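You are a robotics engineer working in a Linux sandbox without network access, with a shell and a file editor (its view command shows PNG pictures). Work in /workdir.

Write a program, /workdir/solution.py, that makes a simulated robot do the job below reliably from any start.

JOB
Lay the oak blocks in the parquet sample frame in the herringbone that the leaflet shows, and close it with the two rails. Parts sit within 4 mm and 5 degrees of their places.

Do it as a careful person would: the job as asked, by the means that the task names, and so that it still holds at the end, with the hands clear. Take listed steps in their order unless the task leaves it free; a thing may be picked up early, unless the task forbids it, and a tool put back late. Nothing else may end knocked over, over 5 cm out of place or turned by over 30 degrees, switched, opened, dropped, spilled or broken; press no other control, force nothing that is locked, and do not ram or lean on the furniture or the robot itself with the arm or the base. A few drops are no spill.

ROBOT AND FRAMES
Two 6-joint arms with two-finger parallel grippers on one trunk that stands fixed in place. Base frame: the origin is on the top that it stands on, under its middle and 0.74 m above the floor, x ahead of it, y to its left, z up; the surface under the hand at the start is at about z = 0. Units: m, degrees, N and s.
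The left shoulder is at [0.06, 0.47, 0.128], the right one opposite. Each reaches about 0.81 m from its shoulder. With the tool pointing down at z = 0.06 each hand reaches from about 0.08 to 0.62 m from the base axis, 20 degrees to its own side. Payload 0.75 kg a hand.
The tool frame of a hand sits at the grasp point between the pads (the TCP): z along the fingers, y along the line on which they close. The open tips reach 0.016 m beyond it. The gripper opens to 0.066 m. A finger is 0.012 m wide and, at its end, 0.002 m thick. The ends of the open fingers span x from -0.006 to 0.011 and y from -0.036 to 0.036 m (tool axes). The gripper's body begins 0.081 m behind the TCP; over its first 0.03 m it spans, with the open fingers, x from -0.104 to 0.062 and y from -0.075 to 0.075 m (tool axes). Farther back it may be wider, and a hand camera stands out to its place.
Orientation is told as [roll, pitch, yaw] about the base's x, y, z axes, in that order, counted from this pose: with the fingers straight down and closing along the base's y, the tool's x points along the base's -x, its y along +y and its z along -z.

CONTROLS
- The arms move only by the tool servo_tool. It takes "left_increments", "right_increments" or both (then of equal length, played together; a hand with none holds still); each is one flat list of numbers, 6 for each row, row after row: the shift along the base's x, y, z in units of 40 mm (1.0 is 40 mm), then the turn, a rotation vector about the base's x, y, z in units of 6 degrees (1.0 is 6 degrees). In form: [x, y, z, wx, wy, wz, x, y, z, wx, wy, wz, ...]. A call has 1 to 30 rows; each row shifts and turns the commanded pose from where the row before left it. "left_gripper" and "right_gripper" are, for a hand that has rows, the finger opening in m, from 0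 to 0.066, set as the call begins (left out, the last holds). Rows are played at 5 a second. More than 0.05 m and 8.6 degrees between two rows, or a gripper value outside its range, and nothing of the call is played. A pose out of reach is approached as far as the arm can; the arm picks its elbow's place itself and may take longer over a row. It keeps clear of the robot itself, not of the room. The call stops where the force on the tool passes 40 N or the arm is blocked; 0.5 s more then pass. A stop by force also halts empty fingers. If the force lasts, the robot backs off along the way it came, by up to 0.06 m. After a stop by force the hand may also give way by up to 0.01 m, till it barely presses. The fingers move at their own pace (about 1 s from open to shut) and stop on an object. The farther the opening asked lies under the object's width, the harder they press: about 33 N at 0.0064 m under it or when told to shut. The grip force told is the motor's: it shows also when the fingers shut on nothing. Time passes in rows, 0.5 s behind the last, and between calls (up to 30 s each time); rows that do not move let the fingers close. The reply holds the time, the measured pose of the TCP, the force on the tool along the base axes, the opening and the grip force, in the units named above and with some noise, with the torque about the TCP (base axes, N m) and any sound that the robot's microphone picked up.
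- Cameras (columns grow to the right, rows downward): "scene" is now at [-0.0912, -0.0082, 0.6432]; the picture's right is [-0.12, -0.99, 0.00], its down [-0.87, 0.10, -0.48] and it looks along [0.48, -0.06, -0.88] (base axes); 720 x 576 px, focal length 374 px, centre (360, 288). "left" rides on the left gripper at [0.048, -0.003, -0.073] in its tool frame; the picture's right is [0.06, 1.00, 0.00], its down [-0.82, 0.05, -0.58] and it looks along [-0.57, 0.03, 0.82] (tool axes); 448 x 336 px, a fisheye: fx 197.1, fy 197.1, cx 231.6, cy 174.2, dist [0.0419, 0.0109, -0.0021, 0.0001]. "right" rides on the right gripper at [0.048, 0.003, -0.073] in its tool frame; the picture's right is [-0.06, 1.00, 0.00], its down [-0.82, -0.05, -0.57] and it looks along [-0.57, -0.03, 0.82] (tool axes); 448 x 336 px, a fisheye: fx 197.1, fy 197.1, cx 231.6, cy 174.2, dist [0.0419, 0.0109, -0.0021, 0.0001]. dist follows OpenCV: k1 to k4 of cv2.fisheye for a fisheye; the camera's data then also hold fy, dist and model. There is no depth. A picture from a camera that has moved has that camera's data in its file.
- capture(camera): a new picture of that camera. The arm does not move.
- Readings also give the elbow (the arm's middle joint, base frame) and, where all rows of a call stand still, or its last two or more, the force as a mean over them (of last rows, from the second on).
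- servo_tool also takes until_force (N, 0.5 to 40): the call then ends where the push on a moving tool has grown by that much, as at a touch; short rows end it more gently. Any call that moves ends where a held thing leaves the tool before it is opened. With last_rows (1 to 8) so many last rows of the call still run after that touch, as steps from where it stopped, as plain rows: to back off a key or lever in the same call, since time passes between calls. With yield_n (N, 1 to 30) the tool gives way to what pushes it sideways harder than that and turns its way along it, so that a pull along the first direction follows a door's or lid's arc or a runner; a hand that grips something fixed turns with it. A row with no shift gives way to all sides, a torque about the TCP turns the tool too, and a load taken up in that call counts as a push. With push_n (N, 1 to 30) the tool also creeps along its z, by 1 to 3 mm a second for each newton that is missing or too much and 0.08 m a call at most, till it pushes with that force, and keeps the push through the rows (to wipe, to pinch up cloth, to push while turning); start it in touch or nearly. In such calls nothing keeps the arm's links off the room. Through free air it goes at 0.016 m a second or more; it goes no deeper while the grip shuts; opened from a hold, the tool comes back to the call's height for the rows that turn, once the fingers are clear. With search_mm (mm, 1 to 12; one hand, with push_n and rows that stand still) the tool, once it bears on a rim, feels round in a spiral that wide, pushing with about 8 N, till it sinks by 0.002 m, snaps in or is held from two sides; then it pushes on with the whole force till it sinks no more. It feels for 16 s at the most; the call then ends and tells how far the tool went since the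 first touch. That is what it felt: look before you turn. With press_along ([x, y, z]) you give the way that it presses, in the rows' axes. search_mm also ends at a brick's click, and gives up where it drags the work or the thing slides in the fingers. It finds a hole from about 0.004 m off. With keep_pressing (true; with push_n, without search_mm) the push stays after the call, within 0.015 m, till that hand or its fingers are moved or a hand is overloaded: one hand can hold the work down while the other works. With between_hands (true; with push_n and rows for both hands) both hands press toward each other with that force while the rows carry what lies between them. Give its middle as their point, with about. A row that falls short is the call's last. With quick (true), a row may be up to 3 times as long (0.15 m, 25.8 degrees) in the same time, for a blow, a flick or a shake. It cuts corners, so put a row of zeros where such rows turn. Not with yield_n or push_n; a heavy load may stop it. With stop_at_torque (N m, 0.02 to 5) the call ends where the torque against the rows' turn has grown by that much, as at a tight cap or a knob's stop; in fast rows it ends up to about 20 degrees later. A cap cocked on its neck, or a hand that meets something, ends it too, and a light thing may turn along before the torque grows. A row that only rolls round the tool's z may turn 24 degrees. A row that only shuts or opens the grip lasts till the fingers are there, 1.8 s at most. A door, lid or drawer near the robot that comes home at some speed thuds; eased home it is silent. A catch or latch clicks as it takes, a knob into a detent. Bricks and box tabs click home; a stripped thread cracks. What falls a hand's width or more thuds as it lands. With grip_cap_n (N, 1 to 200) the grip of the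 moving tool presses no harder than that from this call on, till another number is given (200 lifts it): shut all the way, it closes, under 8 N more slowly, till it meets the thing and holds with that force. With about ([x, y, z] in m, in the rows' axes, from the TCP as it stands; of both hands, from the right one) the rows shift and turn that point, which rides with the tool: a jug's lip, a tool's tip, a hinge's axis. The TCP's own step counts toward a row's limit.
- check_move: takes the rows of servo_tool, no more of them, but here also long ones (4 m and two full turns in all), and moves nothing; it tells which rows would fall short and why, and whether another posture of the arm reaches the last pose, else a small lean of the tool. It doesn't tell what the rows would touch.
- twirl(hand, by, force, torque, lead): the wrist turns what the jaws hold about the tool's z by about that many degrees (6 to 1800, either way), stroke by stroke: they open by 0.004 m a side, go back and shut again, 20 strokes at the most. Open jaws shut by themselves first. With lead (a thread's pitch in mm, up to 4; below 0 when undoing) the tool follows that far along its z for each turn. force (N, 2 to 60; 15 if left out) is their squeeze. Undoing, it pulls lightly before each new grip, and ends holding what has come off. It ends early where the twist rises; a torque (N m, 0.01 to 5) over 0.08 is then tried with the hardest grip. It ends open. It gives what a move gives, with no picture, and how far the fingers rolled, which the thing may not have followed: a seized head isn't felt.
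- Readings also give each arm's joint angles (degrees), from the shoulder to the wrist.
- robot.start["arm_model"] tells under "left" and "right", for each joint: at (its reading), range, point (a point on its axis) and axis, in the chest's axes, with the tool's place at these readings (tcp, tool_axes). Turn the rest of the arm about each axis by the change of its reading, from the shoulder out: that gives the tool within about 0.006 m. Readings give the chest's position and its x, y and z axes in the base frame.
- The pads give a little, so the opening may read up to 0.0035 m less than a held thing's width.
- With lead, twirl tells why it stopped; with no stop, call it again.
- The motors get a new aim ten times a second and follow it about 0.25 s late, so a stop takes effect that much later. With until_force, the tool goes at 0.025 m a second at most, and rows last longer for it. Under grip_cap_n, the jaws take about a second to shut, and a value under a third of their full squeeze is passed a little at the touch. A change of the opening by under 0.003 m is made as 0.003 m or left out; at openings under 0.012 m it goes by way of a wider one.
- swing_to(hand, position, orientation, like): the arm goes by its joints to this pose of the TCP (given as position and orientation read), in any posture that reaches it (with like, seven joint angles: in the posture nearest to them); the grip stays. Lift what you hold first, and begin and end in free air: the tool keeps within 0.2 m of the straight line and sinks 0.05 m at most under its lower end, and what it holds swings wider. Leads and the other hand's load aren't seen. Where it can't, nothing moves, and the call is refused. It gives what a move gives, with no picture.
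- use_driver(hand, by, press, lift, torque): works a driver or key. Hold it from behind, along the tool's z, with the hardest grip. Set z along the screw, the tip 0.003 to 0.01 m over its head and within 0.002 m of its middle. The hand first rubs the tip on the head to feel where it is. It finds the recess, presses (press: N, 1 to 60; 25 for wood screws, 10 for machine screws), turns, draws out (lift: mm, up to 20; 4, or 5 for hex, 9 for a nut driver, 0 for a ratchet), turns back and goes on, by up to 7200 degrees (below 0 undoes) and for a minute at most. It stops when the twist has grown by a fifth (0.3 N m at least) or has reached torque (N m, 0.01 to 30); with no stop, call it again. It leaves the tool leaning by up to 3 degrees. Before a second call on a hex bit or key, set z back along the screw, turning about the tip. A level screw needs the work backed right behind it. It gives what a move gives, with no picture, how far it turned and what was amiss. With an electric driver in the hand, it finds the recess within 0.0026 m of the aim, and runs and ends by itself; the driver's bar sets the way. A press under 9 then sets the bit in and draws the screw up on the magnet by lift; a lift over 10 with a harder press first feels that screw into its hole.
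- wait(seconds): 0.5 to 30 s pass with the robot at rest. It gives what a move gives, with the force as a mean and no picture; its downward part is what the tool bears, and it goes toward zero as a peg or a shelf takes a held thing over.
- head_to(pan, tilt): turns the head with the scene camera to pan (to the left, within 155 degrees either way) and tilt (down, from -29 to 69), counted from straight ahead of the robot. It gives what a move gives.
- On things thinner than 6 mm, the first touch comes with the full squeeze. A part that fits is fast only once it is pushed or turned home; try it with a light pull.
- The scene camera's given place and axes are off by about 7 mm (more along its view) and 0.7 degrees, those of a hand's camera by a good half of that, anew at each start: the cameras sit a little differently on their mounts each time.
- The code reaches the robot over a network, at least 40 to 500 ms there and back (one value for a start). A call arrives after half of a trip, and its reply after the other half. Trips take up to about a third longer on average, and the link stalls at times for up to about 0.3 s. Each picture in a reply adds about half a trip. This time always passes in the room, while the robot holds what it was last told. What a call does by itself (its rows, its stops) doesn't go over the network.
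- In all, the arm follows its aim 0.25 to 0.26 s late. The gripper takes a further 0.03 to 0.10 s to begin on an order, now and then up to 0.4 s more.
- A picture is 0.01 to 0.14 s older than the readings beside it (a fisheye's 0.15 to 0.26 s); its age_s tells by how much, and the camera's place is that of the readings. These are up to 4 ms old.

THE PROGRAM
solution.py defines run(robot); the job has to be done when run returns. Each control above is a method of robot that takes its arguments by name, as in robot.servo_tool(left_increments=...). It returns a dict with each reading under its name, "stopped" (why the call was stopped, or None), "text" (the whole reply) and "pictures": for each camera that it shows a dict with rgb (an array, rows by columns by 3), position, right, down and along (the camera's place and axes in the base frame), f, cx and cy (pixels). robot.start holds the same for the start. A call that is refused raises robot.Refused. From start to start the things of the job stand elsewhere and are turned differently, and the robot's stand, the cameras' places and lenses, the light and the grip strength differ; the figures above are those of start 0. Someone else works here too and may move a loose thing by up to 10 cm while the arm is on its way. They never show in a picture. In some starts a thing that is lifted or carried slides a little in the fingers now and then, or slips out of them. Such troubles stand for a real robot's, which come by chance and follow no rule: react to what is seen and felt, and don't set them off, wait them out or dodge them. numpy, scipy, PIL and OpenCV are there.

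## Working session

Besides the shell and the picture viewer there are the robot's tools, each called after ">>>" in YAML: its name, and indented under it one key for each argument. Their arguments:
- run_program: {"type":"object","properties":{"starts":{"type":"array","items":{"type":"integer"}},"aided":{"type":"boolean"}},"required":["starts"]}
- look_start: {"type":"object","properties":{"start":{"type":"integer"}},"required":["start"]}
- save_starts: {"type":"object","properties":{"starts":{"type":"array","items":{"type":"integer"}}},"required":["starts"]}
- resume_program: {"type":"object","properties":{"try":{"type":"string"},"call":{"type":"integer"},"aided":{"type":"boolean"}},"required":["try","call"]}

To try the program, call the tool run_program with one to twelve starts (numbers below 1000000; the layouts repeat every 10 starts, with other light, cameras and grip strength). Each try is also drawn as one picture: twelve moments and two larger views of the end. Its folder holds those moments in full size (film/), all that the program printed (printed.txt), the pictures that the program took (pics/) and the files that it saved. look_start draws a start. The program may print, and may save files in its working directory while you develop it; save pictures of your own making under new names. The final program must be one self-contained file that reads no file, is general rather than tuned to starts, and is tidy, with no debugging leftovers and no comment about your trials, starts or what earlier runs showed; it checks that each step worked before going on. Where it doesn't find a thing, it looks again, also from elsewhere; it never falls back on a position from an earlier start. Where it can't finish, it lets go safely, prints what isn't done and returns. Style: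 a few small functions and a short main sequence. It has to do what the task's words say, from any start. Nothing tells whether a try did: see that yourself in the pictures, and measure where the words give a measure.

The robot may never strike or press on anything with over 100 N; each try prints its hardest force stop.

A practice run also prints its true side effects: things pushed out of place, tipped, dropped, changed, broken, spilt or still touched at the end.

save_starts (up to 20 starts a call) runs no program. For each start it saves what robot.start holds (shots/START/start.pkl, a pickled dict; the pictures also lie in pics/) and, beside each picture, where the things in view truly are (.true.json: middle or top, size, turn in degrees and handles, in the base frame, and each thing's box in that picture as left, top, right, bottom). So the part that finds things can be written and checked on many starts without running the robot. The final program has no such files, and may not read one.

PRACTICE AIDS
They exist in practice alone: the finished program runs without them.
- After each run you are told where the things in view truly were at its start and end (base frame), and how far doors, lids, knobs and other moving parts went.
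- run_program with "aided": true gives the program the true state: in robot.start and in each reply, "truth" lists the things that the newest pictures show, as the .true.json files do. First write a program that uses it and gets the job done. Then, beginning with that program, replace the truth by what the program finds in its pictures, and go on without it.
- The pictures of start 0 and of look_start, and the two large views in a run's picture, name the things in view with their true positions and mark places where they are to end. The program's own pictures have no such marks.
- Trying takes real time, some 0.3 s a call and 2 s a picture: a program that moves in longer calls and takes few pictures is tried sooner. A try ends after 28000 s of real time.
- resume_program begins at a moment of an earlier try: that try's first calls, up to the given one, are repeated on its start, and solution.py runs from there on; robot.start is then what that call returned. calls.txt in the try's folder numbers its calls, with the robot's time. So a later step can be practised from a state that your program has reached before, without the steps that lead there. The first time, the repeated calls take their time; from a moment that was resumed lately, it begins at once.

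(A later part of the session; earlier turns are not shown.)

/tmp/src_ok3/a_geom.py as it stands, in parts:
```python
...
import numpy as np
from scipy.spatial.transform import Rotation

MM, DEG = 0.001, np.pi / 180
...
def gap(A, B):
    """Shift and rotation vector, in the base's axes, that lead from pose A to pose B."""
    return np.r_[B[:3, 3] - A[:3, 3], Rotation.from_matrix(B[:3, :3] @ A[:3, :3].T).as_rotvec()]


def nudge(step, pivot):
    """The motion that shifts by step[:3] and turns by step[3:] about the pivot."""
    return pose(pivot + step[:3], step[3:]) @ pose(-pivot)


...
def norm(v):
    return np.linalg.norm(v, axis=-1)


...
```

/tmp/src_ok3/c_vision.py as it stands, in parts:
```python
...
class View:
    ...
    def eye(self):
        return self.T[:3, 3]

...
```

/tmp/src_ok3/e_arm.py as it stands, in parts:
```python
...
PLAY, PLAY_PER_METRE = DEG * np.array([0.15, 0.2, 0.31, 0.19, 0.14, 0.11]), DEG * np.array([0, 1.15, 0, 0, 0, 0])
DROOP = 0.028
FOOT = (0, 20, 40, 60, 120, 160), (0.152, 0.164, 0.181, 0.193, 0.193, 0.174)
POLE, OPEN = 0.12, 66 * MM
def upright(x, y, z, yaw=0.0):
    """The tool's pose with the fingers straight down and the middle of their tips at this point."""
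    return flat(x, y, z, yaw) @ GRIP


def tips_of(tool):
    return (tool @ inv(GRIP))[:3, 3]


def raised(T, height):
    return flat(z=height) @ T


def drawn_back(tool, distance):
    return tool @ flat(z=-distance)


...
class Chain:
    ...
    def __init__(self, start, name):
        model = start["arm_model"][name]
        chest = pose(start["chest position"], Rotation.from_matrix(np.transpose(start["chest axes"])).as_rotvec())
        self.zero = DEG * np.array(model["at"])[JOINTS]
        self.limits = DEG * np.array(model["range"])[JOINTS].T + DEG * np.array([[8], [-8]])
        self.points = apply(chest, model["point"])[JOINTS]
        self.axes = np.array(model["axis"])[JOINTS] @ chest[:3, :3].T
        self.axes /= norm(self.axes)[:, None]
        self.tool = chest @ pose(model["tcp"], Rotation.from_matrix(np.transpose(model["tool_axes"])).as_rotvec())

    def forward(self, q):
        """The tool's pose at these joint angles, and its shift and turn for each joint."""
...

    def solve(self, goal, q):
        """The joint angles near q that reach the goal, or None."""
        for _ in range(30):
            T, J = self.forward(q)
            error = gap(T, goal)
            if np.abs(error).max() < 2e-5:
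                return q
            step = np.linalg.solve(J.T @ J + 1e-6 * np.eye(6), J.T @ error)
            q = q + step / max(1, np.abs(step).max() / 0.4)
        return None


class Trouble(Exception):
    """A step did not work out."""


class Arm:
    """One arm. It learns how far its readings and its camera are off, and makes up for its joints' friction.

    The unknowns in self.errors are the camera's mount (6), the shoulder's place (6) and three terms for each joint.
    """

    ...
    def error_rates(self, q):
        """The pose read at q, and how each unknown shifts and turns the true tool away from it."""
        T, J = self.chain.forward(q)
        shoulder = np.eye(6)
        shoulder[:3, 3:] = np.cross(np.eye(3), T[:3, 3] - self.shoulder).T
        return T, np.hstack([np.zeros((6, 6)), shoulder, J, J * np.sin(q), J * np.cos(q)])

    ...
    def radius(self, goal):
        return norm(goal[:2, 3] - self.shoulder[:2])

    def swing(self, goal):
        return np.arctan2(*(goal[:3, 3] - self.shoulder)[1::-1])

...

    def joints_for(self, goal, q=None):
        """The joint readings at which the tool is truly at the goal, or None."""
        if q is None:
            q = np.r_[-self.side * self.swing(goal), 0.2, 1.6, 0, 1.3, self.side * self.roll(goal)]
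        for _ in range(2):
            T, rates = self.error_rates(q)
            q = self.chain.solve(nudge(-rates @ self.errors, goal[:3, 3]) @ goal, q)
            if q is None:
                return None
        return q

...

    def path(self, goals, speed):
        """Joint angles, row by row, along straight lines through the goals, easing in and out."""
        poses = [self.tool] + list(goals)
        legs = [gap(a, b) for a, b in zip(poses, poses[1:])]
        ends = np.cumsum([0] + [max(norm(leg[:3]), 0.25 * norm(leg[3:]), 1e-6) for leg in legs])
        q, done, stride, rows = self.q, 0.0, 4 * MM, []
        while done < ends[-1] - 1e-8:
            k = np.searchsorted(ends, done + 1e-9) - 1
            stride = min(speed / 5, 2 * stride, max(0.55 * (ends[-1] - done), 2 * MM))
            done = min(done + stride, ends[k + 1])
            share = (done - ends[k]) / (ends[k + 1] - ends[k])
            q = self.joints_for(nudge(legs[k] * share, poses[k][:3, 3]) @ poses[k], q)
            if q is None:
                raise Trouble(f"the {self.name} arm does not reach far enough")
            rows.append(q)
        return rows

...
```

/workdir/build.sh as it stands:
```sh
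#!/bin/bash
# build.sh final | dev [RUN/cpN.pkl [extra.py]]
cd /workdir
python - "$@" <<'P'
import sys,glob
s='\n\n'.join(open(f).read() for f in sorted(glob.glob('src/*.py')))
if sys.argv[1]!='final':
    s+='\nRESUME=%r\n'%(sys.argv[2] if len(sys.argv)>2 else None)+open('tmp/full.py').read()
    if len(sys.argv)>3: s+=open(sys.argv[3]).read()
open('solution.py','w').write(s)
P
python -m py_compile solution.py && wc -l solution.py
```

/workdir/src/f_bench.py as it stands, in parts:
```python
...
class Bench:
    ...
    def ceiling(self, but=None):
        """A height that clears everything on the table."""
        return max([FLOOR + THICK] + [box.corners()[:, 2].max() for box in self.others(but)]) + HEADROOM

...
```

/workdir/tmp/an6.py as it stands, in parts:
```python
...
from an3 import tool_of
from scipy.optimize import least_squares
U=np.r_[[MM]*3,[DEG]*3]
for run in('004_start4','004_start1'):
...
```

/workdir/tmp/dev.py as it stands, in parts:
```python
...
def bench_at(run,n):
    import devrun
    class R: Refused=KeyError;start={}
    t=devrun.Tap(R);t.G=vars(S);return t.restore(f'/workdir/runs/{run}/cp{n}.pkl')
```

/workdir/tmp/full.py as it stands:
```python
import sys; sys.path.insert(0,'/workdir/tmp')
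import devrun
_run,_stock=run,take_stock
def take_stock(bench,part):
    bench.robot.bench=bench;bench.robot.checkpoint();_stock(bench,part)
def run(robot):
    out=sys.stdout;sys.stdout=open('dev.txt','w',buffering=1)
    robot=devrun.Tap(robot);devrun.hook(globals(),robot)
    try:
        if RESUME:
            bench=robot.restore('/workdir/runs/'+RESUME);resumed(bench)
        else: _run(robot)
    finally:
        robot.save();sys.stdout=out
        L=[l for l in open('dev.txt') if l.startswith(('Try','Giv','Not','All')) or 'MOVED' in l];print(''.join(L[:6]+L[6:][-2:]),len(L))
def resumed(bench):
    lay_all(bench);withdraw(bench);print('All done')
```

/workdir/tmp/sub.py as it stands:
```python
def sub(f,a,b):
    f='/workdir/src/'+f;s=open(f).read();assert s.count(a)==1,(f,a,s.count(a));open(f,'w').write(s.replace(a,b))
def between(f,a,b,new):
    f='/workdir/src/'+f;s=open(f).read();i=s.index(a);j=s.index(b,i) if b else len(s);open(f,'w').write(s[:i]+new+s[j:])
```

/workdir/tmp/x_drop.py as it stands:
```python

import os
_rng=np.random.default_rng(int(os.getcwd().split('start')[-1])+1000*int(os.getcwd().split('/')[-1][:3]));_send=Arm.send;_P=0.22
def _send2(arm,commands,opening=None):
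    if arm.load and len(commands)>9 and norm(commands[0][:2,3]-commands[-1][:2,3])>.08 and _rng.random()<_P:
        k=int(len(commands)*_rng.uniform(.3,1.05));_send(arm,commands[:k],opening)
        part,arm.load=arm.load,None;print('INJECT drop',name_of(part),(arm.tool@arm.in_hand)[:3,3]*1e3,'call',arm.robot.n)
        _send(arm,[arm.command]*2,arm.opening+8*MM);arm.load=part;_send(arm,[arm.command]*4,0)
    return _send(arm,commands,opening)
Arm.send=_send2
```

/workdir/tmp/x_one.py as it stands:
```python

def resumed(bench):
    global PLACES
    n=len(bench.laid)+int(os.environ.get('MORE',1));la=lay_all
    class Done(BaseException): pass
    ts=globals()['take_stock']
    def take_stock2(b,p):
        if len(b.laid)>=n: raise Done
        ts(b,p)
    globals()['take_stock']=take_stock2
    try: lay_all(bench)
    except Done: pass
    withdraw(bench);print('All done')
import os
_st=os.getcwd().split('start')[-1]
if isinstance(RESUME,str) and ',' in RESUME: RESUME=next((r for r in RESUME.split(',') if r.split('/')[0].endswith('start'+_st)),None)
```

View /workdir/runs/036_start202/film.png

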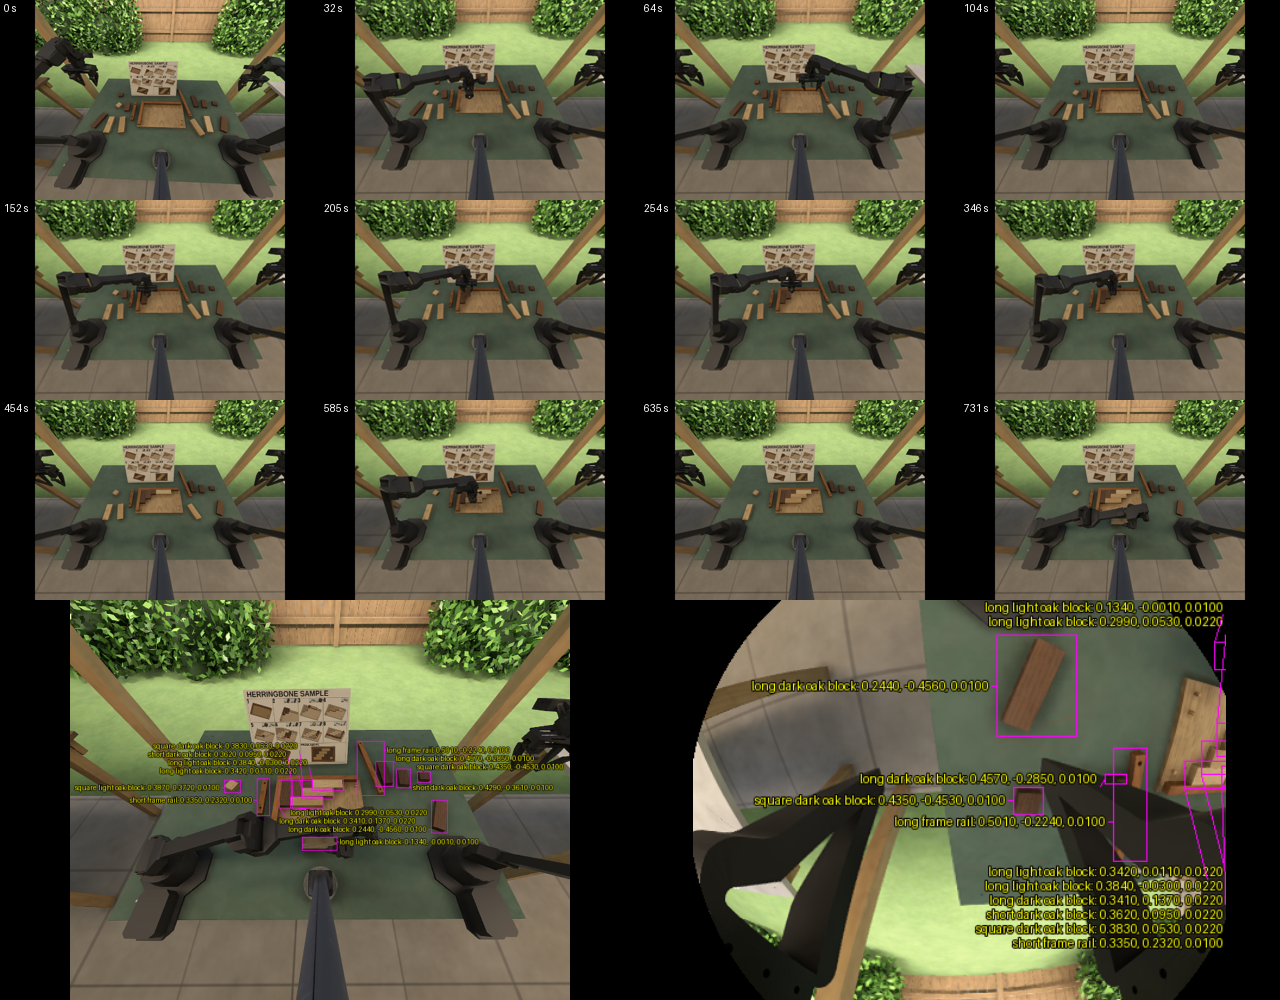

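```bash
cd /workdir; cat > /tmp/t10.py <<'E'
import sys;sys.path.insert(0,'/workdir/tmp')
from dev import *
b=bench_at('030_start122',702);a=b.arms[0]
print(a.tool,tips_of(a.tool),a.q/DEG,a.radius(a.tool),b.ceiling())
g=drawn_back(a.tool,.04);print(g[:3,3],a.radius(g))
for d in (0,.005,.01,.02,.03,.04):
    q=a.joints_for(drawn_back(a.tool,d),a.q);print(d,None if q is None else q/DEG)
for d in (.01,.02,.04,.06):
    q=a.joints_for(raised(a.tool,d),a.q);print('up',d,None if q is None else q/DEG)
print(a.chain.points,a.chain.zero/DEG)
E
python /tmp/t10.py
```

```text
[[ 0.   1.   0.   0.1]
 [ 0.9 -0.   0.5 -0. ]
 [ 0.5  0.  -0.9  0. ]
 [ 0.   0.   0.   1. ]] [ 0.1 -0.   0. ] [ 82.6  61.7  29.   -4.  117.6  -9.2] 0.4973532153557223 0.04969932984842191
[ 0.1 -0.   0.1] 0.5161890741520136
0 [ 82.6  61.7  29.   -4.  117.6  -9.2]
0.005 [ 82.7  63.5  24.5  -4.1 120.2  -9.4]
0.01 [ 82.7  67.   16.8  -4.3 124.5  -9.8]
0.02 None
0.03 None
0.04 None
up 0.01 [ 82.6  61.8  26.8  -4.1 119.6  -9.4]
up 0.02 [ 82.7  62.3  24.   -4.2 122.   -9.6]
up 0.04 None
up 0.06 None
[[0.1 0.5 0.1]
 [0.1 0.5 0.1]
 [0.  0.5 0.4]
 [0.2 0.4 0.5]
 [0.3 0.4 0.5]
 [0.3 0.4 0.4]] [ 26.9 -23.3  92.   -0.1 112.1  26.8]
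```

```bash
cd /workdir; cat > /tmp/p5.py <<'E'
import sys;sys.path.insert(0,'/workdir/tmp')
from sub import *
sub('a_geom.py','from scipy.spatial','from scipy.optimize import least_squares\nfrom scipy.spatial')
between('e_arm.py','    def solve(self','class Trouble','''    def solve(self, goal, q):
        """The joint angles near q that reach the goal, or None."""
        for _ in range(30):
            T, J = self.forward(q)
            error = gap(T, goal)
            if np.abs(error).max() < 2e-5:
                return q if np.all((self.limits[0] < q) & (q < self.limits[1])) else None
            step = np.linalg.solve(J.T @ J + 1e-6 * np.eye(6), J.T @ error)
            q = q + step / max(1, np.abs(step).max() / 0.4)
        return None

    def nearest(self, goal, q):
        """The joint angles that come closest to the goal; out of reach, its position counts more than its direction."""
        def error(q):
            return gap(self.forward(q)[0], goal) * np.repeat([1, 0.03], 3)

        exact = self.solve(goal, q)
        return least_squares(error, np.clip(q, *self.limits), bounds=self.limits).x if exact is None else exact


''')
sub('e_arm.py','''DEG * np.array([[8], [-8]])
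''','''DEG * np.array([[6], [-6]])
        self.limits[0, 2] = LEAST_ELBOW
''')
sub('e_arm.py','DROOP = 0.028','DROOP, LEAST_ELBOW = 0.028, 20 * DEG')
between('e_arm.py','    def joints_for','    def path','''    def reading_for(self, goal, q):
        """The pose that is read when the tool is truly at the goal, with the joints at about q."""
        return nudge(-self.error_rates(q)[1] @ self.errors, goal[:3, 3]) @ goal

    def reaches(self, *goals):
        """Whether the tool gets to these poses with something to spare, clear of the arm's foot and the head's pole."""
        for goal in goals:
            roll = abs(self.roll(goal)) / DEG
            q = np.r_[-self.side * self.swing(goal), 0.2, 1.6, 0, 1.3, self.side * self.roll(goal)]
            for _ in range(2):
                q = self.chain.solve(self.reading_for(goal, q), q) if self.radius(goal) < 0.575 and roll < 162 else None
                if q is None:
                    return False
            wrist = drawn_back(self.chain.forward(q)[0], 0.1)
            if self.radius(wrist) < np.interp(roll, *FOOT) or norm(wrist[:2, 3]) < POLE:
                return False
        return True

''')
sub('e_arm.py','''            q = self.joints_for(nudge(legs[k] * share, poses[k][:3, 3]) @ poses[k], q)
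            if q is None:
                raise Trouble(f"the {self.name} arm does not reach far enough")
''','''            for _ in range(2):
                q = self.chain.nearest(self.reading_for(nudge(legs[k] * share, poses[k][:3, 3]) @ poses[k], q), q)
''')
E
python /tmp/p5.py; grep -n joints_for src/* tmp/devrun.py; cat > /tmp/t10.py <<'E'
import sys,time;sys.path.insert(0,'/workdir/tmp')
from dev import *
b=bench_at('030_start122',702);a=b.arms[0];t=time.time()
for goals in ([drawn_back(a.tool,.04)],[raised(a.tool,.1)]):
  for q in a.path(goals,.06):
    T,r=a.error_rates(q);T=nudge(r@a.errors,T[:3,3])@T;print(q/DEG,gap(a.tool,T)*np.repeat([1e3,1/DEG],3))
print(time.time()-t)
for z in (.01,.06,.11,.2,.26):
  o=[]
  for r in (.45,.5,.53,.55,.575):
    g=upright(a.shoulder[0]+r*.5,a.shoulder[1]-r*.866,z);q=np.r_[-a.side*a.swing(g),.2,1.6,0,1.3,a.side*a.roll(g)]
    q=a.chain.solve(g,q);o.append(None if q is None else (q[[1,2,4]]/DEG).round().astype(int).tolist())
  print(z,o)
E
python /tmp/t10.py
```

```text
[ 82.7  63.2  24.4  -4.1 120.   -9.4] [-0.1 -3.8  7.  -0.6 -0.1 -0.1]
[ 82.8  62.8  22.6  -4.2 120.   -9.5] [-0.4 -9.4 17.5 -2.8 -0.3 -0.2]
[ 82.9  62.5  20.8  -4.2 120.   -9.6] [ -0.6 -14.5  27.1  -4.9  -0.6  -0.4]
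[ 83.   62.3  20.   -4.3 120.   -9.6] [ -0.7 -16.7  31.4  -5.9  -0.7  -0.5]
[ 83.   62.1  20.   -4.3 119.8  -9.6] [ -0.7 -17.7  33.4  -6.3  -0.8  -0.6]
[ 83.   61.9  20.   -4.3 119.6  -9.6] [ -0.8 -18.5  35.   -6.7  -0.8  -0.6]
[ 82.6  61.8  27.3  -4.1 119.2  -9.3] [-0.  0.  8.  0.  0.  0.]
[ 82.7  60.7  26.9  -4.1 120.   -9.4] [-0.   0.  20.  -0.6 -0.1 -0.1]
[ 82.7  59.   27.6  -4.2 120.   -9.5] [-0.   0.1 32.  -1.6 -0.2 -0.1]
[ 82.7  57.4  28.1  -4.2 120.   -9.6] [-0.   0.2 43.9 -2.7 -0.3 -0.2]
[ 82.7  55.9  28.6  -4.3 120.   -9.7] [-0.   0.2 55.9 -3.8 -0.5 -0.3]
[ 82.8  54.4  28.8  -4.4 120.   -9.8] [-0.   0.3 67.9 -5.  -0.6 -0.4]
[ 82.8  52.9  29.   -4.4 120.   -9.9] [-0.   0.4 79.8 -6.2 -0.8 -0.6]
[ 82.8  51.7  29.1  -4.5 120.  -10. ] [-0.1  0.5 90.8 -7.4 -1.  -0.7]
[ 82.8  51.1  29.1  -4.5 120.  -10.1] [-0.1  0.5 95.7 -8.  -1.1 -0.7]
[ 82.9  50.8  29.   -4.6 120.  -10.1] [-0.1  0.5 97.9 -8.2 -1.1 -0.8]
[ 82.9  50.6  29.   -4.6 120.  -10.1] [-0.1  0.5 99.7 -8.5 -1.1 -0.8]
0.5734446048736572
0.01 [[27, 92, 61], [36, 76, 68], [42, 65, 73], [47, 56, 77], [54, 42, 84]]
0.06 [[23, 88, 69], [32, 72, 76], [39, 60, 81], [44, 50, 85], [54, 33, 94]]
0.11 [[20, 82, 78], [30, 66, 84], [38, 52, 90], [44, 41, 95], None]
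0.2 [[19, 67, 94], [32, 46, 102], None, None, None]
0.26 [[22, 51, 108], None, None, None, None]
```

```bash
cd /workdir; ./build.sh dev 030_start122/cp702.pkl,030_start18/cp723.pkl tmp/x_one.py
```

```text
1652 solution.py
```

>>> resume_program:
  try: "030_start122"
  call: 702
  aided: true

```text
start 122: the program crashed; ended at 3413 s after 1003 calls; force stops 5, the hardest at 52 N; side effects: none; picture: runs/037_start122/film.png
truly, at the start (base frame, m): long light oak block middle [0.215, 0.294, 0.01], turned 11.0 degrees; long light oak block middle [0.212, -0.251, 0.01], turned 23.0 degrees; long light oak block middle [0.211, 0.386, 0.01], turned 1.0 degrees; square light oak block middle [0.388, 0.372, 0.01], turned -30.0 degrees; square dark oak block middle [0.434, -0.453, 0.01], turned -7.0 degrees; long light oak block middle [0.24, -0.34, 0.01], turned -4.0 degrees; long dark oak block middle [0.245, 0.477, 0.01], turned -22.0 degrees; short dark oak block middle [0.375, 0.296, 0.01], turned 8.0 degrees; short dark oak block middle [0.428, -0.361, 0.01], turned -6.0 degrees; long dark oak block middle [0.244, -0.456, 0.01], turned -23.0 degrees; square dark oak block middle [0.511, 0.393, 0.01], turned 11.0 degrees; long dark oak block middle [0.457, -0.285, 0.01], turned 4.0 degrees; short frame rail middle [0.335, 0.232, 0.01], turned 1.0 degrees; long frame rail middle [0.452, -0.189, 0.01], turned 11.0 degrees
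truly, at the end (base frame, m): long light oak block middle [0.215, 0.294, 0.01], turned 11.0 degrees; long light oak block middle [0.347, 0.018, 0.022], turned 90.0 degrees; long light oak block middle [0.21, 0.384, 0.01], turned -2.0 degrees; square light oak block middle [0.388, 0.372, 0.01], turned -30.0 degrees; square dark oak block middle [0.434, -0.453, 0.01], turned -7.0 degrees; long light oak block middle [0.135, -0.001, 0.01], turned 90.0 degrees; long dark oak block middle [0.341, 0.107, 0.022], turned -2.0 degrees; short dark oak block middle [0.278, 0.424, 0.01], turned -5.0 degrees; short dark oak block middle [0.429, -0.361, 0.01], turned -6.0 degrees; long dark oak block middle [0.244, -0.455, 0.01], turned -22.0 degrees; square dark oak block middle [0.511, 0.393, 0.01], turned 11.0 degrees; long dark oak block middle [0.389, -0.295, 0.01], turned 0.0 degrees; short frame rail middle [0.335, 0.234, 0.01], turned 2.0 degrees; long frame rail middle [0.452, -0.189, 0.01], turned 11.0 degrees
Trying again: the left arm was stopped on its way.
Trying again: the long light block slipped out of the right hand.
Trying again: a long light block is no longer where it was.
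Trying again: a long light block is no longer where it was.
Trying again: the long dark block slipped out of the right hand.
Trying again: the long dark block slipped out of the right hand.
Trying again: the long dark block could not be gripped where it lay.
Trying again: the right camera does not show the long dark block.
 30
Traceback (most recent call last):
  File "solution.py", line 1630, in run
    bench=robot.restore('/workdir/runs/'+RESUME);resumed(bench)
                                                 ~~~~~~~^^^^^^^
  File "solution.py", line 1647, in resumed
    try: lay_all(bench)
         ~~~~~~~^^^^^^^
  File "solution.py", line 1592, in lay_all
    (lay_rail if kind in RAILS else lay_block)(bench, part, bench.in_frame(kind))
    ~~~~~~~~~~~~~~~~~~~~~~~~~~~~~~~~~~~~~~~~~~^^^^^^^^^^^^^^^^^^^^^^^^^^^^^^^^^^^
  File "solution.py", line 1443, in lay_block
    arm = bring(bench, part, place, SHALLOW if hemmed_in else DEEP)
  File "solution.py", line 1304, in bring
    pick(bench, arm, part, depth)
    ~~~~^^^^^^^^^^^^^^^^^^^^^^^^^
  File "solution.py", line 1185, in pick
    hold, opening, aspect = approach(bench, arm, part, depth)
                            ~~~~~~~~^^^^^^^^^^^^^^^^^^^^^^^^^
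  File "solution.py", line 1176, in approach
    bench.look(arm, part)
    ~~~~~~~~~~^^^^^^^^^^^
  File "/workdir/tmp/devrun.py", line 77, in look2
    r=look(bench,arm,part,*a,**k);ok='';return r
  File "solution.py", line 1070, in look
    raise Trouble(f"the {arm.name} camera does not show {'the ' + name_of(part) if part else 'what it should'}")
<run_path>.Trouble: the right camera does not show the long dark block
```

```bash
cd /workdir; cut -c1-200 runs/037*/dev.txt | head -20; ./build.sh dev "" tmp/x_drop.py
```

```text
CHECKPOINT 0
   # 2 ['left hand out of reach, approached as far as the arm can: row 1 (row 1: joint 6 at its end (1 is at the shoulder); short by 0.019 m and 2.0 degrees)', 'stops so far: 5, the hardest at 52 N']
Trying again: the left arm was stopped on its way.
CHECKPOINT 2
9 look0 r  sup 0.92/425 corr [-0.3 -0.4 -1.9  0.3  0.1  0.2] long light block 93/94+28/28 0.2s
13 look1 r  sup 0.99/312 corr [ 0.8 -0.5  0.4  0.1 -0.1 -0.1] long light block 93/93+28/28 0.2s
   # 19 ['stops so far: 5, the hardest at 52 N', 'stopped in row 1 (right hand): the held thing left the tool; the commanded pose is now the measured one']
Trying again: the long light block slipped out of the right hand.
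CHECKPOINT 19
27 look2 r  sup 0.98/260 corr [-0.2 -0.2  0.1 -0.  -0.  -0. ] long light block 66/66+20/20 est-true [ 0.  -1.6  0.   0.1] tilt 180 0.2s
30 look3 r  sup 0.98/322 corr [-0.1  0.1 -0.2  0.   0.1  0. ] long light block 86/86+55/55 est-true [-0.3 -1.5  0.   0.1] tilt 180 0.1s
39 look4 r  sup 0.98/124 corr [ 0.1 -0.2  0.5 -0.   0.  -0. ] load 85/89+52/55 [-20.6   0.5  10.9   0.1   0.1   0.6] est-true [-0.5 -0.8  0.7  0.1] tilt 180 0.1s
43 look5 r  sup 0.71/90 corr [-0.1  1.2 -0.8  0.   0.2  0.1] load 88/91+55/55 [-21.7  -0.8  11.3   0.   -0.    0.4] est-true [ 0.7  1.1 -0.3  0.3] tilt 180 0.1s
53 look6 l FAIL sup 0.87/236 corr [ 0.4 -0.   0.5 -0.1  0.3  0.1] long light block 99/99+30/30 est-true [-0.9 -0.1  0.  -0. ] tilt 180 0.2s
Trying again: a long light block is no longer where it was.
CHECKPOINT 53
59 look7 r  sup 0.83/468 corr [-0.4 -0.6  0.8  0.  -0.1  0. ] long light block 92/92+23/24 est-true [-0.7 -0.1  0.   0.2] tilt 180 0.2s
63 look8 l  sup 0.90/276 corr [-0.1  0.2 -0.2  0.1  0.   0. ] long light block 65/65+10/10 est-true [-0.4  1.9  0.   0.3] 0.1s
67 look9 l  sup 0.98/191 corr [ 0.3 -0.2 -0.  -0.   0.1  0. ] long light block 98/98+13/13 est-true [-0.9 -0.4  0.  -0.1] tilt 180 0.2s
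74 look10 l  sup 0.85/39 corr [-0.  -0.2  0.4 -0.1 -0.  -0. ] load 79/82+17/17 [13.6 -0.1 10.8  0.  -0.2 -0. ] est-true [-0.1 -0.6 -0.2  0.2] tilt 180 0.1s
1646 solution.py
```

>>> run_program:
  starts: [202,138,179,165,120,157]
  aided: true

```text
start 202: the program ran to its end; ended at 2191 s after 1004 calls; force stops 0; side effects: none; picture: runs/038_start202/film.png
truly, at the start (base frame, m): long light oak block middle [0.215, 0.294, 0.01], turned 11.0 degrees; long light oak block middle [0.212, -0.251, 0.01], turned 23.0 degrees; long light oak block middle [0.211, 0.386, 0.01], turned 1.0 degrees; square light oak block middle [0.387, 0.372, 0.01], turned -30.0 degrees; square dark oak block middle [0.435, -0.453, 0.01], turned -7.0 degrees; long light oak block middle [0.24, -0.34, 0.01], turned -4.0 degrees; long dark oak block middle [0.245, 0.477, 0.01], turned -22.0 degrees; short dark oak block middle [0.375, 0.296, 0.01], turned 8.0 degrees; short dark oak block middle [0.429, -0.361, 0.01], turned -6.0 degrees; long dark oak block middle [0.244, -0.456, 0.01], turned -23.0 degrees; square dark oak block middle [0.511, 0.393, 0.01], turned 11.0 degrees; long dark oak block middle [0.457, -0.285, 0.01], turned 4.0 degrees; short frame rail middle [0.335, 0.232, 0.01], turned 1.0 degrees; long frame rail middle [0.452, -0.189, 0.01], turned 11.0 degrees
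truly, at the end (base frame, m): long light oak block middle [0.3, 0.053, 0.022], turned 90.0 degrees; long light oak block middle [0.342, 0.011, 0.022], turned 90.0 degrees; long light oak block middle [0.258, 0.095, 0.022], turned 90.0 degrees; square light oak block middle [0.258, -0.114, 0.022], turned 90.0 degrees; square dark oak block middle [0.259, 0.011, 0.022], turned 90.0 degrees; long light oak block middle [0.384, -0.03, 0.022], turned 90.0 degrees; long dark oak block middle [0.341, 0.137, 0.022], turned 0.0 degrees; short dark oak block middle [0.362, 0.095, 0.022], turned 0.0 degrees; short dark oak block middle [0.279, -0.031, 0.022], turned -180.0 degrees; long dark oak block middle [0.342, -0.114, 0.022], turned 0.0 degrees; square dark oak block middle [0.383, 0.053, 0.022], turned -90.0 degrees; long dark oak block middle [0.3, -0.072, 0.022], turned -180.0 degrees; short frame rail middle [0.32, -0.149, 0.022], turned -180.0 degrees; long frame rail middle [0.224, -0.001, 0.022], turned -90.0 degrees
Trying again: the long dark block slipped out of the left hand.
   # 87 MOVED long dark oak block [0.163, 0.088, 0.016] -72.0 t 187.2
Trying again: the long dark block slipped out of the left hand.
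Trying again: the fingers did not close on the long dark block.
   # 125 MOVED long dark oak block [0.165, 0.087, 0.01] -84.0 t 278.3
Trying again: the long dark block slipped out of the left hand.
Trying again: the square light block slipped out of the right hand.
All blocks and both rails are in place.
 19

start 138: the program ran to its end; ended at 1823 s after 1039 calls; force stops 0; side effects: none; picture: runs/038_start138/film.png
truly, at the start (base frame, m): long light oak block middle [0.258, 0.305, 0.01], turned 4.0 degrees; long light oak block middle [0.273, -0.263, 0.01], turned 0.0 degrees; long light oak block middle [0.281, 0.382, 0.01], turned 2.0 degrees; square light oak block middle [0.39, 0.347, 0.01], turned -8.0 degrees; square dark oak block middle [0.509, -0.34, 0.01], turned 12.0 degrees; long light oak block middle [0.128, -0.3, 0.01], turned -4.0 degrees; long dark oak block middle [0.266, 0.479, 0.01], turned -23.0 degrees; short dark oak block middle [0.427, 0.28, 0.01], turned 5.0 degrees; short dark oak block middle [0.333, -0.356, 0.01], turned -3.0 degrees; long dark oak block middle [0.242, -0.458, 0.01], turned -26.0 degrees; square dark oak block middle [0.401, 0.481, 0.01], turned 16.0 degrees; long dark oak block middle [0.438, -0.278, 0.01], turned -1.0 degrees; short frame rail middle [0.324, 0.22, 0.01], turned 6.0 degrees; long frame rail middle [0.392, -0.207, 0.01], turned -3.0 degrees; parquet leaflet middle [0.616, 0.061, 0.133], turned -95.0 degrees
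truly, at the end (base frame, m): long light oak block middle [0.3, 0.053, 0.022], turned 90.0 degrees; long light oak block middle [0.342, 0.011, 0.022], turned 90.0 degrees; long light oak block middle [0.258, 0.094, 0.022], turned -90.0 degrees; square light oak block middle [0.258, -0.114, 0.022], turned -90.0 degrees; square dark oak block middle [0.257, 0.011, 0.022], turned 90.0 degrees; long light oak block middle [0.383, -0.03, 0.022], turned 90.0 degrees; long dark oak block middle [0.341, 0.137, 0.022], turned 0.0 degrees; short dark oak block middle [0.362, 0.095, 0.022], turned -180.0 degrees; short dark oak block middle [0.279, -0.031, 0.022], turned 0.0 degrees; long dark oak block middle [0.341, -0.114, 0.022], turned 0.0 degrees; square dark oak block middle [0.383, 0.053, 0.022], turned 0.0 degrees; long dark oak block middle [0.3, -0.072, 0.022], turned -180.0 degrees; short frame rail middle [0.32, -0.149, 0.022], turned -180.0 degrees; long frame rail middle [0.225, -0.001, 0.022], turned 90.0 degrees
Trying again: the long light block slipped out of the left hand.
Trying again: the long light block slipped out of the left hand.
Trying again: the square dark block slipped out of the right hand.
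Trying again: the square dark block slipped out of the left hand.
Trying again: the square dark block slipped out of the left hand.
Trying again: no square dark block is to be seen.
Trying again: the short rail slipped out of the left hand.
All blocks and both rails are in place.
 12

start 179: the program ran to its end; ended at 2335 s after 1034 calls; force stops 0; side effects: none; picture: runs/038_start179/film.png
truly, at the start (base frame, m): long light oak block middle [0.223, 0.283, 0.01], turned 1.0 degrees; long light oak block middle [0.269, -0.284, 0.01], turned 1.0 degrees; long light oak block middle [0.195, 0.357, 0.01], turned 14.0 degrees; square light oak block middle [0.427, 0.386, 0.01], turned -5.0 degrees; square dark oak block middle [0.336, -0.373, 0.01], turned -14.0 degrees; long light oak block middle [0.227, -0.354, 0.01], turned -2.0 degrees; long dark oak block middle [0.26, 0.432, 0.01], turned 1.0 degrees; short dark oak block middle [0.362, 0.31, 0.01], turned 2.0 degrees; short dark oak block middle [0.42, -0.349, 0.01], turned 2.0 degrees; long dark oak block middle [0.249, -0.446, 0.01], turned -2.0 degrees; square dark oak block middle [0.428, 0.486, 0.01], turned -18.0 degrees; long dark oak block middle [0.43, -0.281, 0.01], turned 3.0 degrees; short frame rail middle [0.411, 0.237, 0.01], turned 2.0 degrees; long frame rail middle [0.429, -0.213, 0.01], turned 5.0 degrees; parquet leaflet middle [0.633, 0.065, 0.133], turned -91.0 degrees
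truly, at the end (base frame, m): 
Trying again: the long dark block slipped out of the left hand.
   # 155 MOVED square dark oak block [0.342, 0.329, 0.01] 101.0 t 348.1
   # 155 MOVED short frame rail [0.366, 0.234, 0.01] 0.0 t 348.1
Trying again: the square dark block slipped out of the left hand.
Trying again: the short dark block slipped out of the right hand.
Trying again: the short dark block slipped out of the right hand.
Trying again: the short rail slipped out of the right hand.
All blocks and both rails are in place.
 19

start 165: the program ran to its end; ended at 1494 s after 787 calls; force stops 0; side effects: none; picture: runs/038_start165/film.png
truly, at the start (base frame, m): long light oak block middle [0.237, 0.302, 0.01], turned -8.0 degrees; long light oak block middle [0.23, -0.276, 0.01], turned 6.0 degrees; long light oak block middle [0.247, 0.372, 0.01], turned -1.0 degrees; square light oak block middle [0.517, 0.353, 0.01], turned -8.0 degrees; square dark oak block middle [0.513, -0.428, 0.01], turned 4.0 degrees; long light oak block middle [0.27, -0.351, 0.01], turned -2.0 degrees; long dark oak block middle [0.247, 0.444, 0.01], turned 7.0 degrees; short dark oak block middle [0.423, 0.304, 0.01], turned 4.0 degrees; short dark oak block middle [0.413, -0.363, 0.01], turned 0.0 degrees; long dark oak block middle [0.267, -0.444, 0.01], turned -6.0 degrees; square dark oak block middle [0.492, 0.463, 0.01], turned 6.0 degrees; long dark oak block middle [0.48, -0.281, 0.01], turned -9.0 degrees; short frame rail middle [0.332, 0.225, 0.01], turned -9.0 degrees; long frame rail middle [0.338, -0.218, 0.01], turned -1.0 degrees; parquet leaflet middle [0.59, 0.072, 0.133], turned -93.0 degrees
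truly, at the end (base frame, m): long light oak block middle [0.3, 0.053, 0.022], turned 90.0 degrees; long light oak block middle [0.342, 0.011, 0.022], turned 90.0 degrees; long light oak block middle [0.258, 0.094, 0.022], turned 90.0 degrees; square light oak block middle [0.258, -0.114, 0.022], turned 90.0 degrees; square dark oak block middle [0.259, 0.011, 0.022], turned 0.0 degrees; long light oak block middle [0.384, -0.03, 0.022], turned 90.0 degrees; long dark oak block middle [0.341, 0.137, 0.022], turned 0.0 degrees; short dark oak block middle [0.362, 0.095, 0.022], turned -180.0 degrees; short dark oak block middle [0.279, -0.031, 0.022], turned 0.0 degrees; long dark oak block middle [0.341, -0.114, 0.022], turned 0.0 degrees; square dark oak block middle [0.384, 0.053, 0.022], turned 0.0 degrees; long dark oak block middle [0.3, -0.072, 0.022], turned -180.0 degrees; short frame rail middle [0.32, -0.149, 0.022], turned 180.0 degrees; long frame rail middle [0.224, -0.001, 0.022], turned 90.0 degrees
   # 83 MOVED short dark oak block [0.414, 0.35, 0.01] 5.0 t 165.7
Trying again: the left camera does not show the short dark block.
Trying again: the long light block has slid in the fingers.
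   # 598 MOVED square light oak block [0.172, -0.039, 0.01] -2.0 t 1130.5
Trying again: the square light block slipped out of the right hand.
All blocks and both rails are in place.
 6

start 120: the program ran to its end; ended at 2026 s after 1158 calls; force stops 0; side effects: none; picture: runs/038_start120/film.png
truly, at the start (base frame, m): long light oak block middle [0.223, 0.201, 0.01], turned 2.0 degrees; long light oak block middle [0.166, -0.347, 0.01], turned -17.0 degrees; long light oak block middle [0.274, 0.268, 0.01], turned -1.0 degrees; square light oak block middle [0.422, 0.28, 0.01], turned 20.0 degrees; square dark oak block middle [0.468, -0.521, 0.01], turned 5.0 degrees; long light oak block middle [0.258, -0.445, 0.01], turned -13.0 degrees; long dark oak block middle [0.181, 0.346, 0.01], turned 19.0 degrees; short dark oak block middle [0.375, 0.205, 0.01], turned -5.0 degrees; short dark oak block middle [0.409, -0.45, 0.01], turned -12.0 degrees; long dark oak block middle [0.254, -0.539, 0.01], turned -16.0 degrees; square dark oak block middle [0.302, 0.39, 0.01], turned -14.0 degrees; long dark oak block middle [0.426, -0.375, 0.01], turned 1.0 degrees; short frame rail middle [0.293, 0.145, 0.01], turned -2.0 degrees; long frame rail middle [0.417, -0.323, 0.01], turned -1.0 degrees; parquet leaflet middle [0.587, 0.013, 0.133], turned -97.0 degrees
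truly, at the end (base frame, m): long light oak block middle [0.3, -0.047, 0.022], turned -90.0 degrees; long light oak block middle [0.342, -0.089, 0.022], turned 90.0 degrees; long light oak block middle [0.258, -0.006, 0.022], turned 90.0 degrees; square light oak block middle [0.258, -0.214, 0.022], turned -180.0 degrees; square dark oak block middle [0.259, -0.089, 0.022], turned 0.0 degrees; long light oak block middle [0.384, -0.13, 0.022], turned 90.0 degrees; long dark oak block middle [0.341, 0.037, 0.022], turned 0.0 degrees; short dark oak block middle [0.362, -0.005, 0.022], turned -180.0 degrees; short dark oak block middle [0.279, -0.131, 0.022], turned 0.0 degrees; long dark oak block middle [0.341, -0.214, 0.022], turned 0.0 degrees; square dark oak block middle [0.384, -0.047, 0.022], turned 0.0 degrees; long dark oak block middle [0.3, -0.172, 0.022], turned 0.0 degrees; short frame rail middle [0.32, -0.249, 0.022], turned -180.0 degrees; long frame rail middle [0.225, -0.101, 0.022], turned -90.0 degrees
   # 57 MOVED long dark oak block [0.125, 0.154, 0.021] -32.0 t 110.4
Trying again: the long dark block slipped out of the left hand.
Trying again: the long dark block was left to tip over onto its face.
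   # 176 MOVED short dark oak block [0.349, -0.012, 0.022] -174.0 t 314.2
Trying again: the short dark block slipped out of the right hand.
Trying again: the fingers did not get down behind the short dark block.
Trying again: the long rail was left to tip over onto its face.
All blocks and both rails are in place.
 15

start 157: the program ran to its end; ended at 2250 s after 1221 calls; force stops 3, the hardest at 46 N; side effects: none; picture: runs/038_start157/film.png
truly, at the start (base frame, m): long light oak block middle [0.283, 0.304, 0.01], turned 4.0 degrees; long light oak block middle [0.182, -0.283, 0.01], turned -9.0 degrees; long light oak block middle [0.282, 0.376, 0.01], turned -6.0 degrees; square light oak block middle [0.399, 0.373, 0.01], turned 26.0 degrees; square dark oak block middle [0.462, -0.443, 0.01], turned 5.0 degrees; long light oak block middle [0.241, -0.359, 0.01], turned 7.0 degrees; long dark oak block middle [0.256, 0.463, 0.01], turned 15.0 degrees; short dark oak block middle [0.407, 0.302, 0.01], turned 5.0 degrees; short dark oak block middle [0.419, -0.355, 0.01], turned 5.0 degrees; long dark oak block middle [0.268, -0.45, 0.01], turned -20.0 degrees; square dark oak block middle [0.498, 0.449, 0.01], turned -23.0 degrees; long dark oak block middle [0.497, -0.284, 0.01], turned -6.0 degrees; short frame rail middle [0.292, 0.229, 0.01], turned 2.0 degrees; long frame rail middle [0.367, -0.206, 0.01], turned 1.0 degrees; parquet leaflet middle [0.602, 0.098, 0.133], turned -101.0 degrees
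truly, at the end (base frame, m): long light oak block middle [0.3, 0.053, 0.022], turned 90.0 degrees; long light oak block middle [0.342, 0.011, 0.022], turned -90.0 degrees; long light oak block middle [0.258, 0.094, 0.022], turned 90.0 degrees; square light oak block middle [0.258, -0.114, 0.022], turned 90.0 degrees; square dark oak block middle [0.259, 0.011, 0.022], turned 0.0 degrees; long light oak block middle [0.384, -0.03, 0.022], turned 90.0 degrees; long dark oak block middle [0.341, 0.136, 0.022], turned 0.0 degrees; short dark oak block middle [0.362, 0.095, 0.022], turned -180.0 degrees; short dark oak block middle [0.279, -0.031, 0.022], turned 0.0 degrees; long dark oak block middle [0.341, -0.114, 0.022], turned 0.0 degrees; square dark oak block middle [0.384, 0.053, 0.022], turned -90.0 degrees; long dark oak block middle [0.3, -0.073, 0.022], turned -180.0 degrees; short frame rail middle [0.32, -0.149, 0.022], turned -180.0 degrees; long frame rail middle [0.224, -0.001, 0.022], turned 90.0 degrees
   # 58 MOVED long dark oak block [0.283, 0.341, 0.023] 1.0 t 109.9
Trying again: the long dark block slipped out of the left hand.
Trying again: there is no room to grip the long dark block.
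Trying again: the left arm was stopped on its way.
Trying again: the left arm was stopped on its way.
Trying again: there is no room to grip the long dark block.
Trying again: the short rail was left to tip over onto its face.
All blocks and both rails are in place.
 24
```

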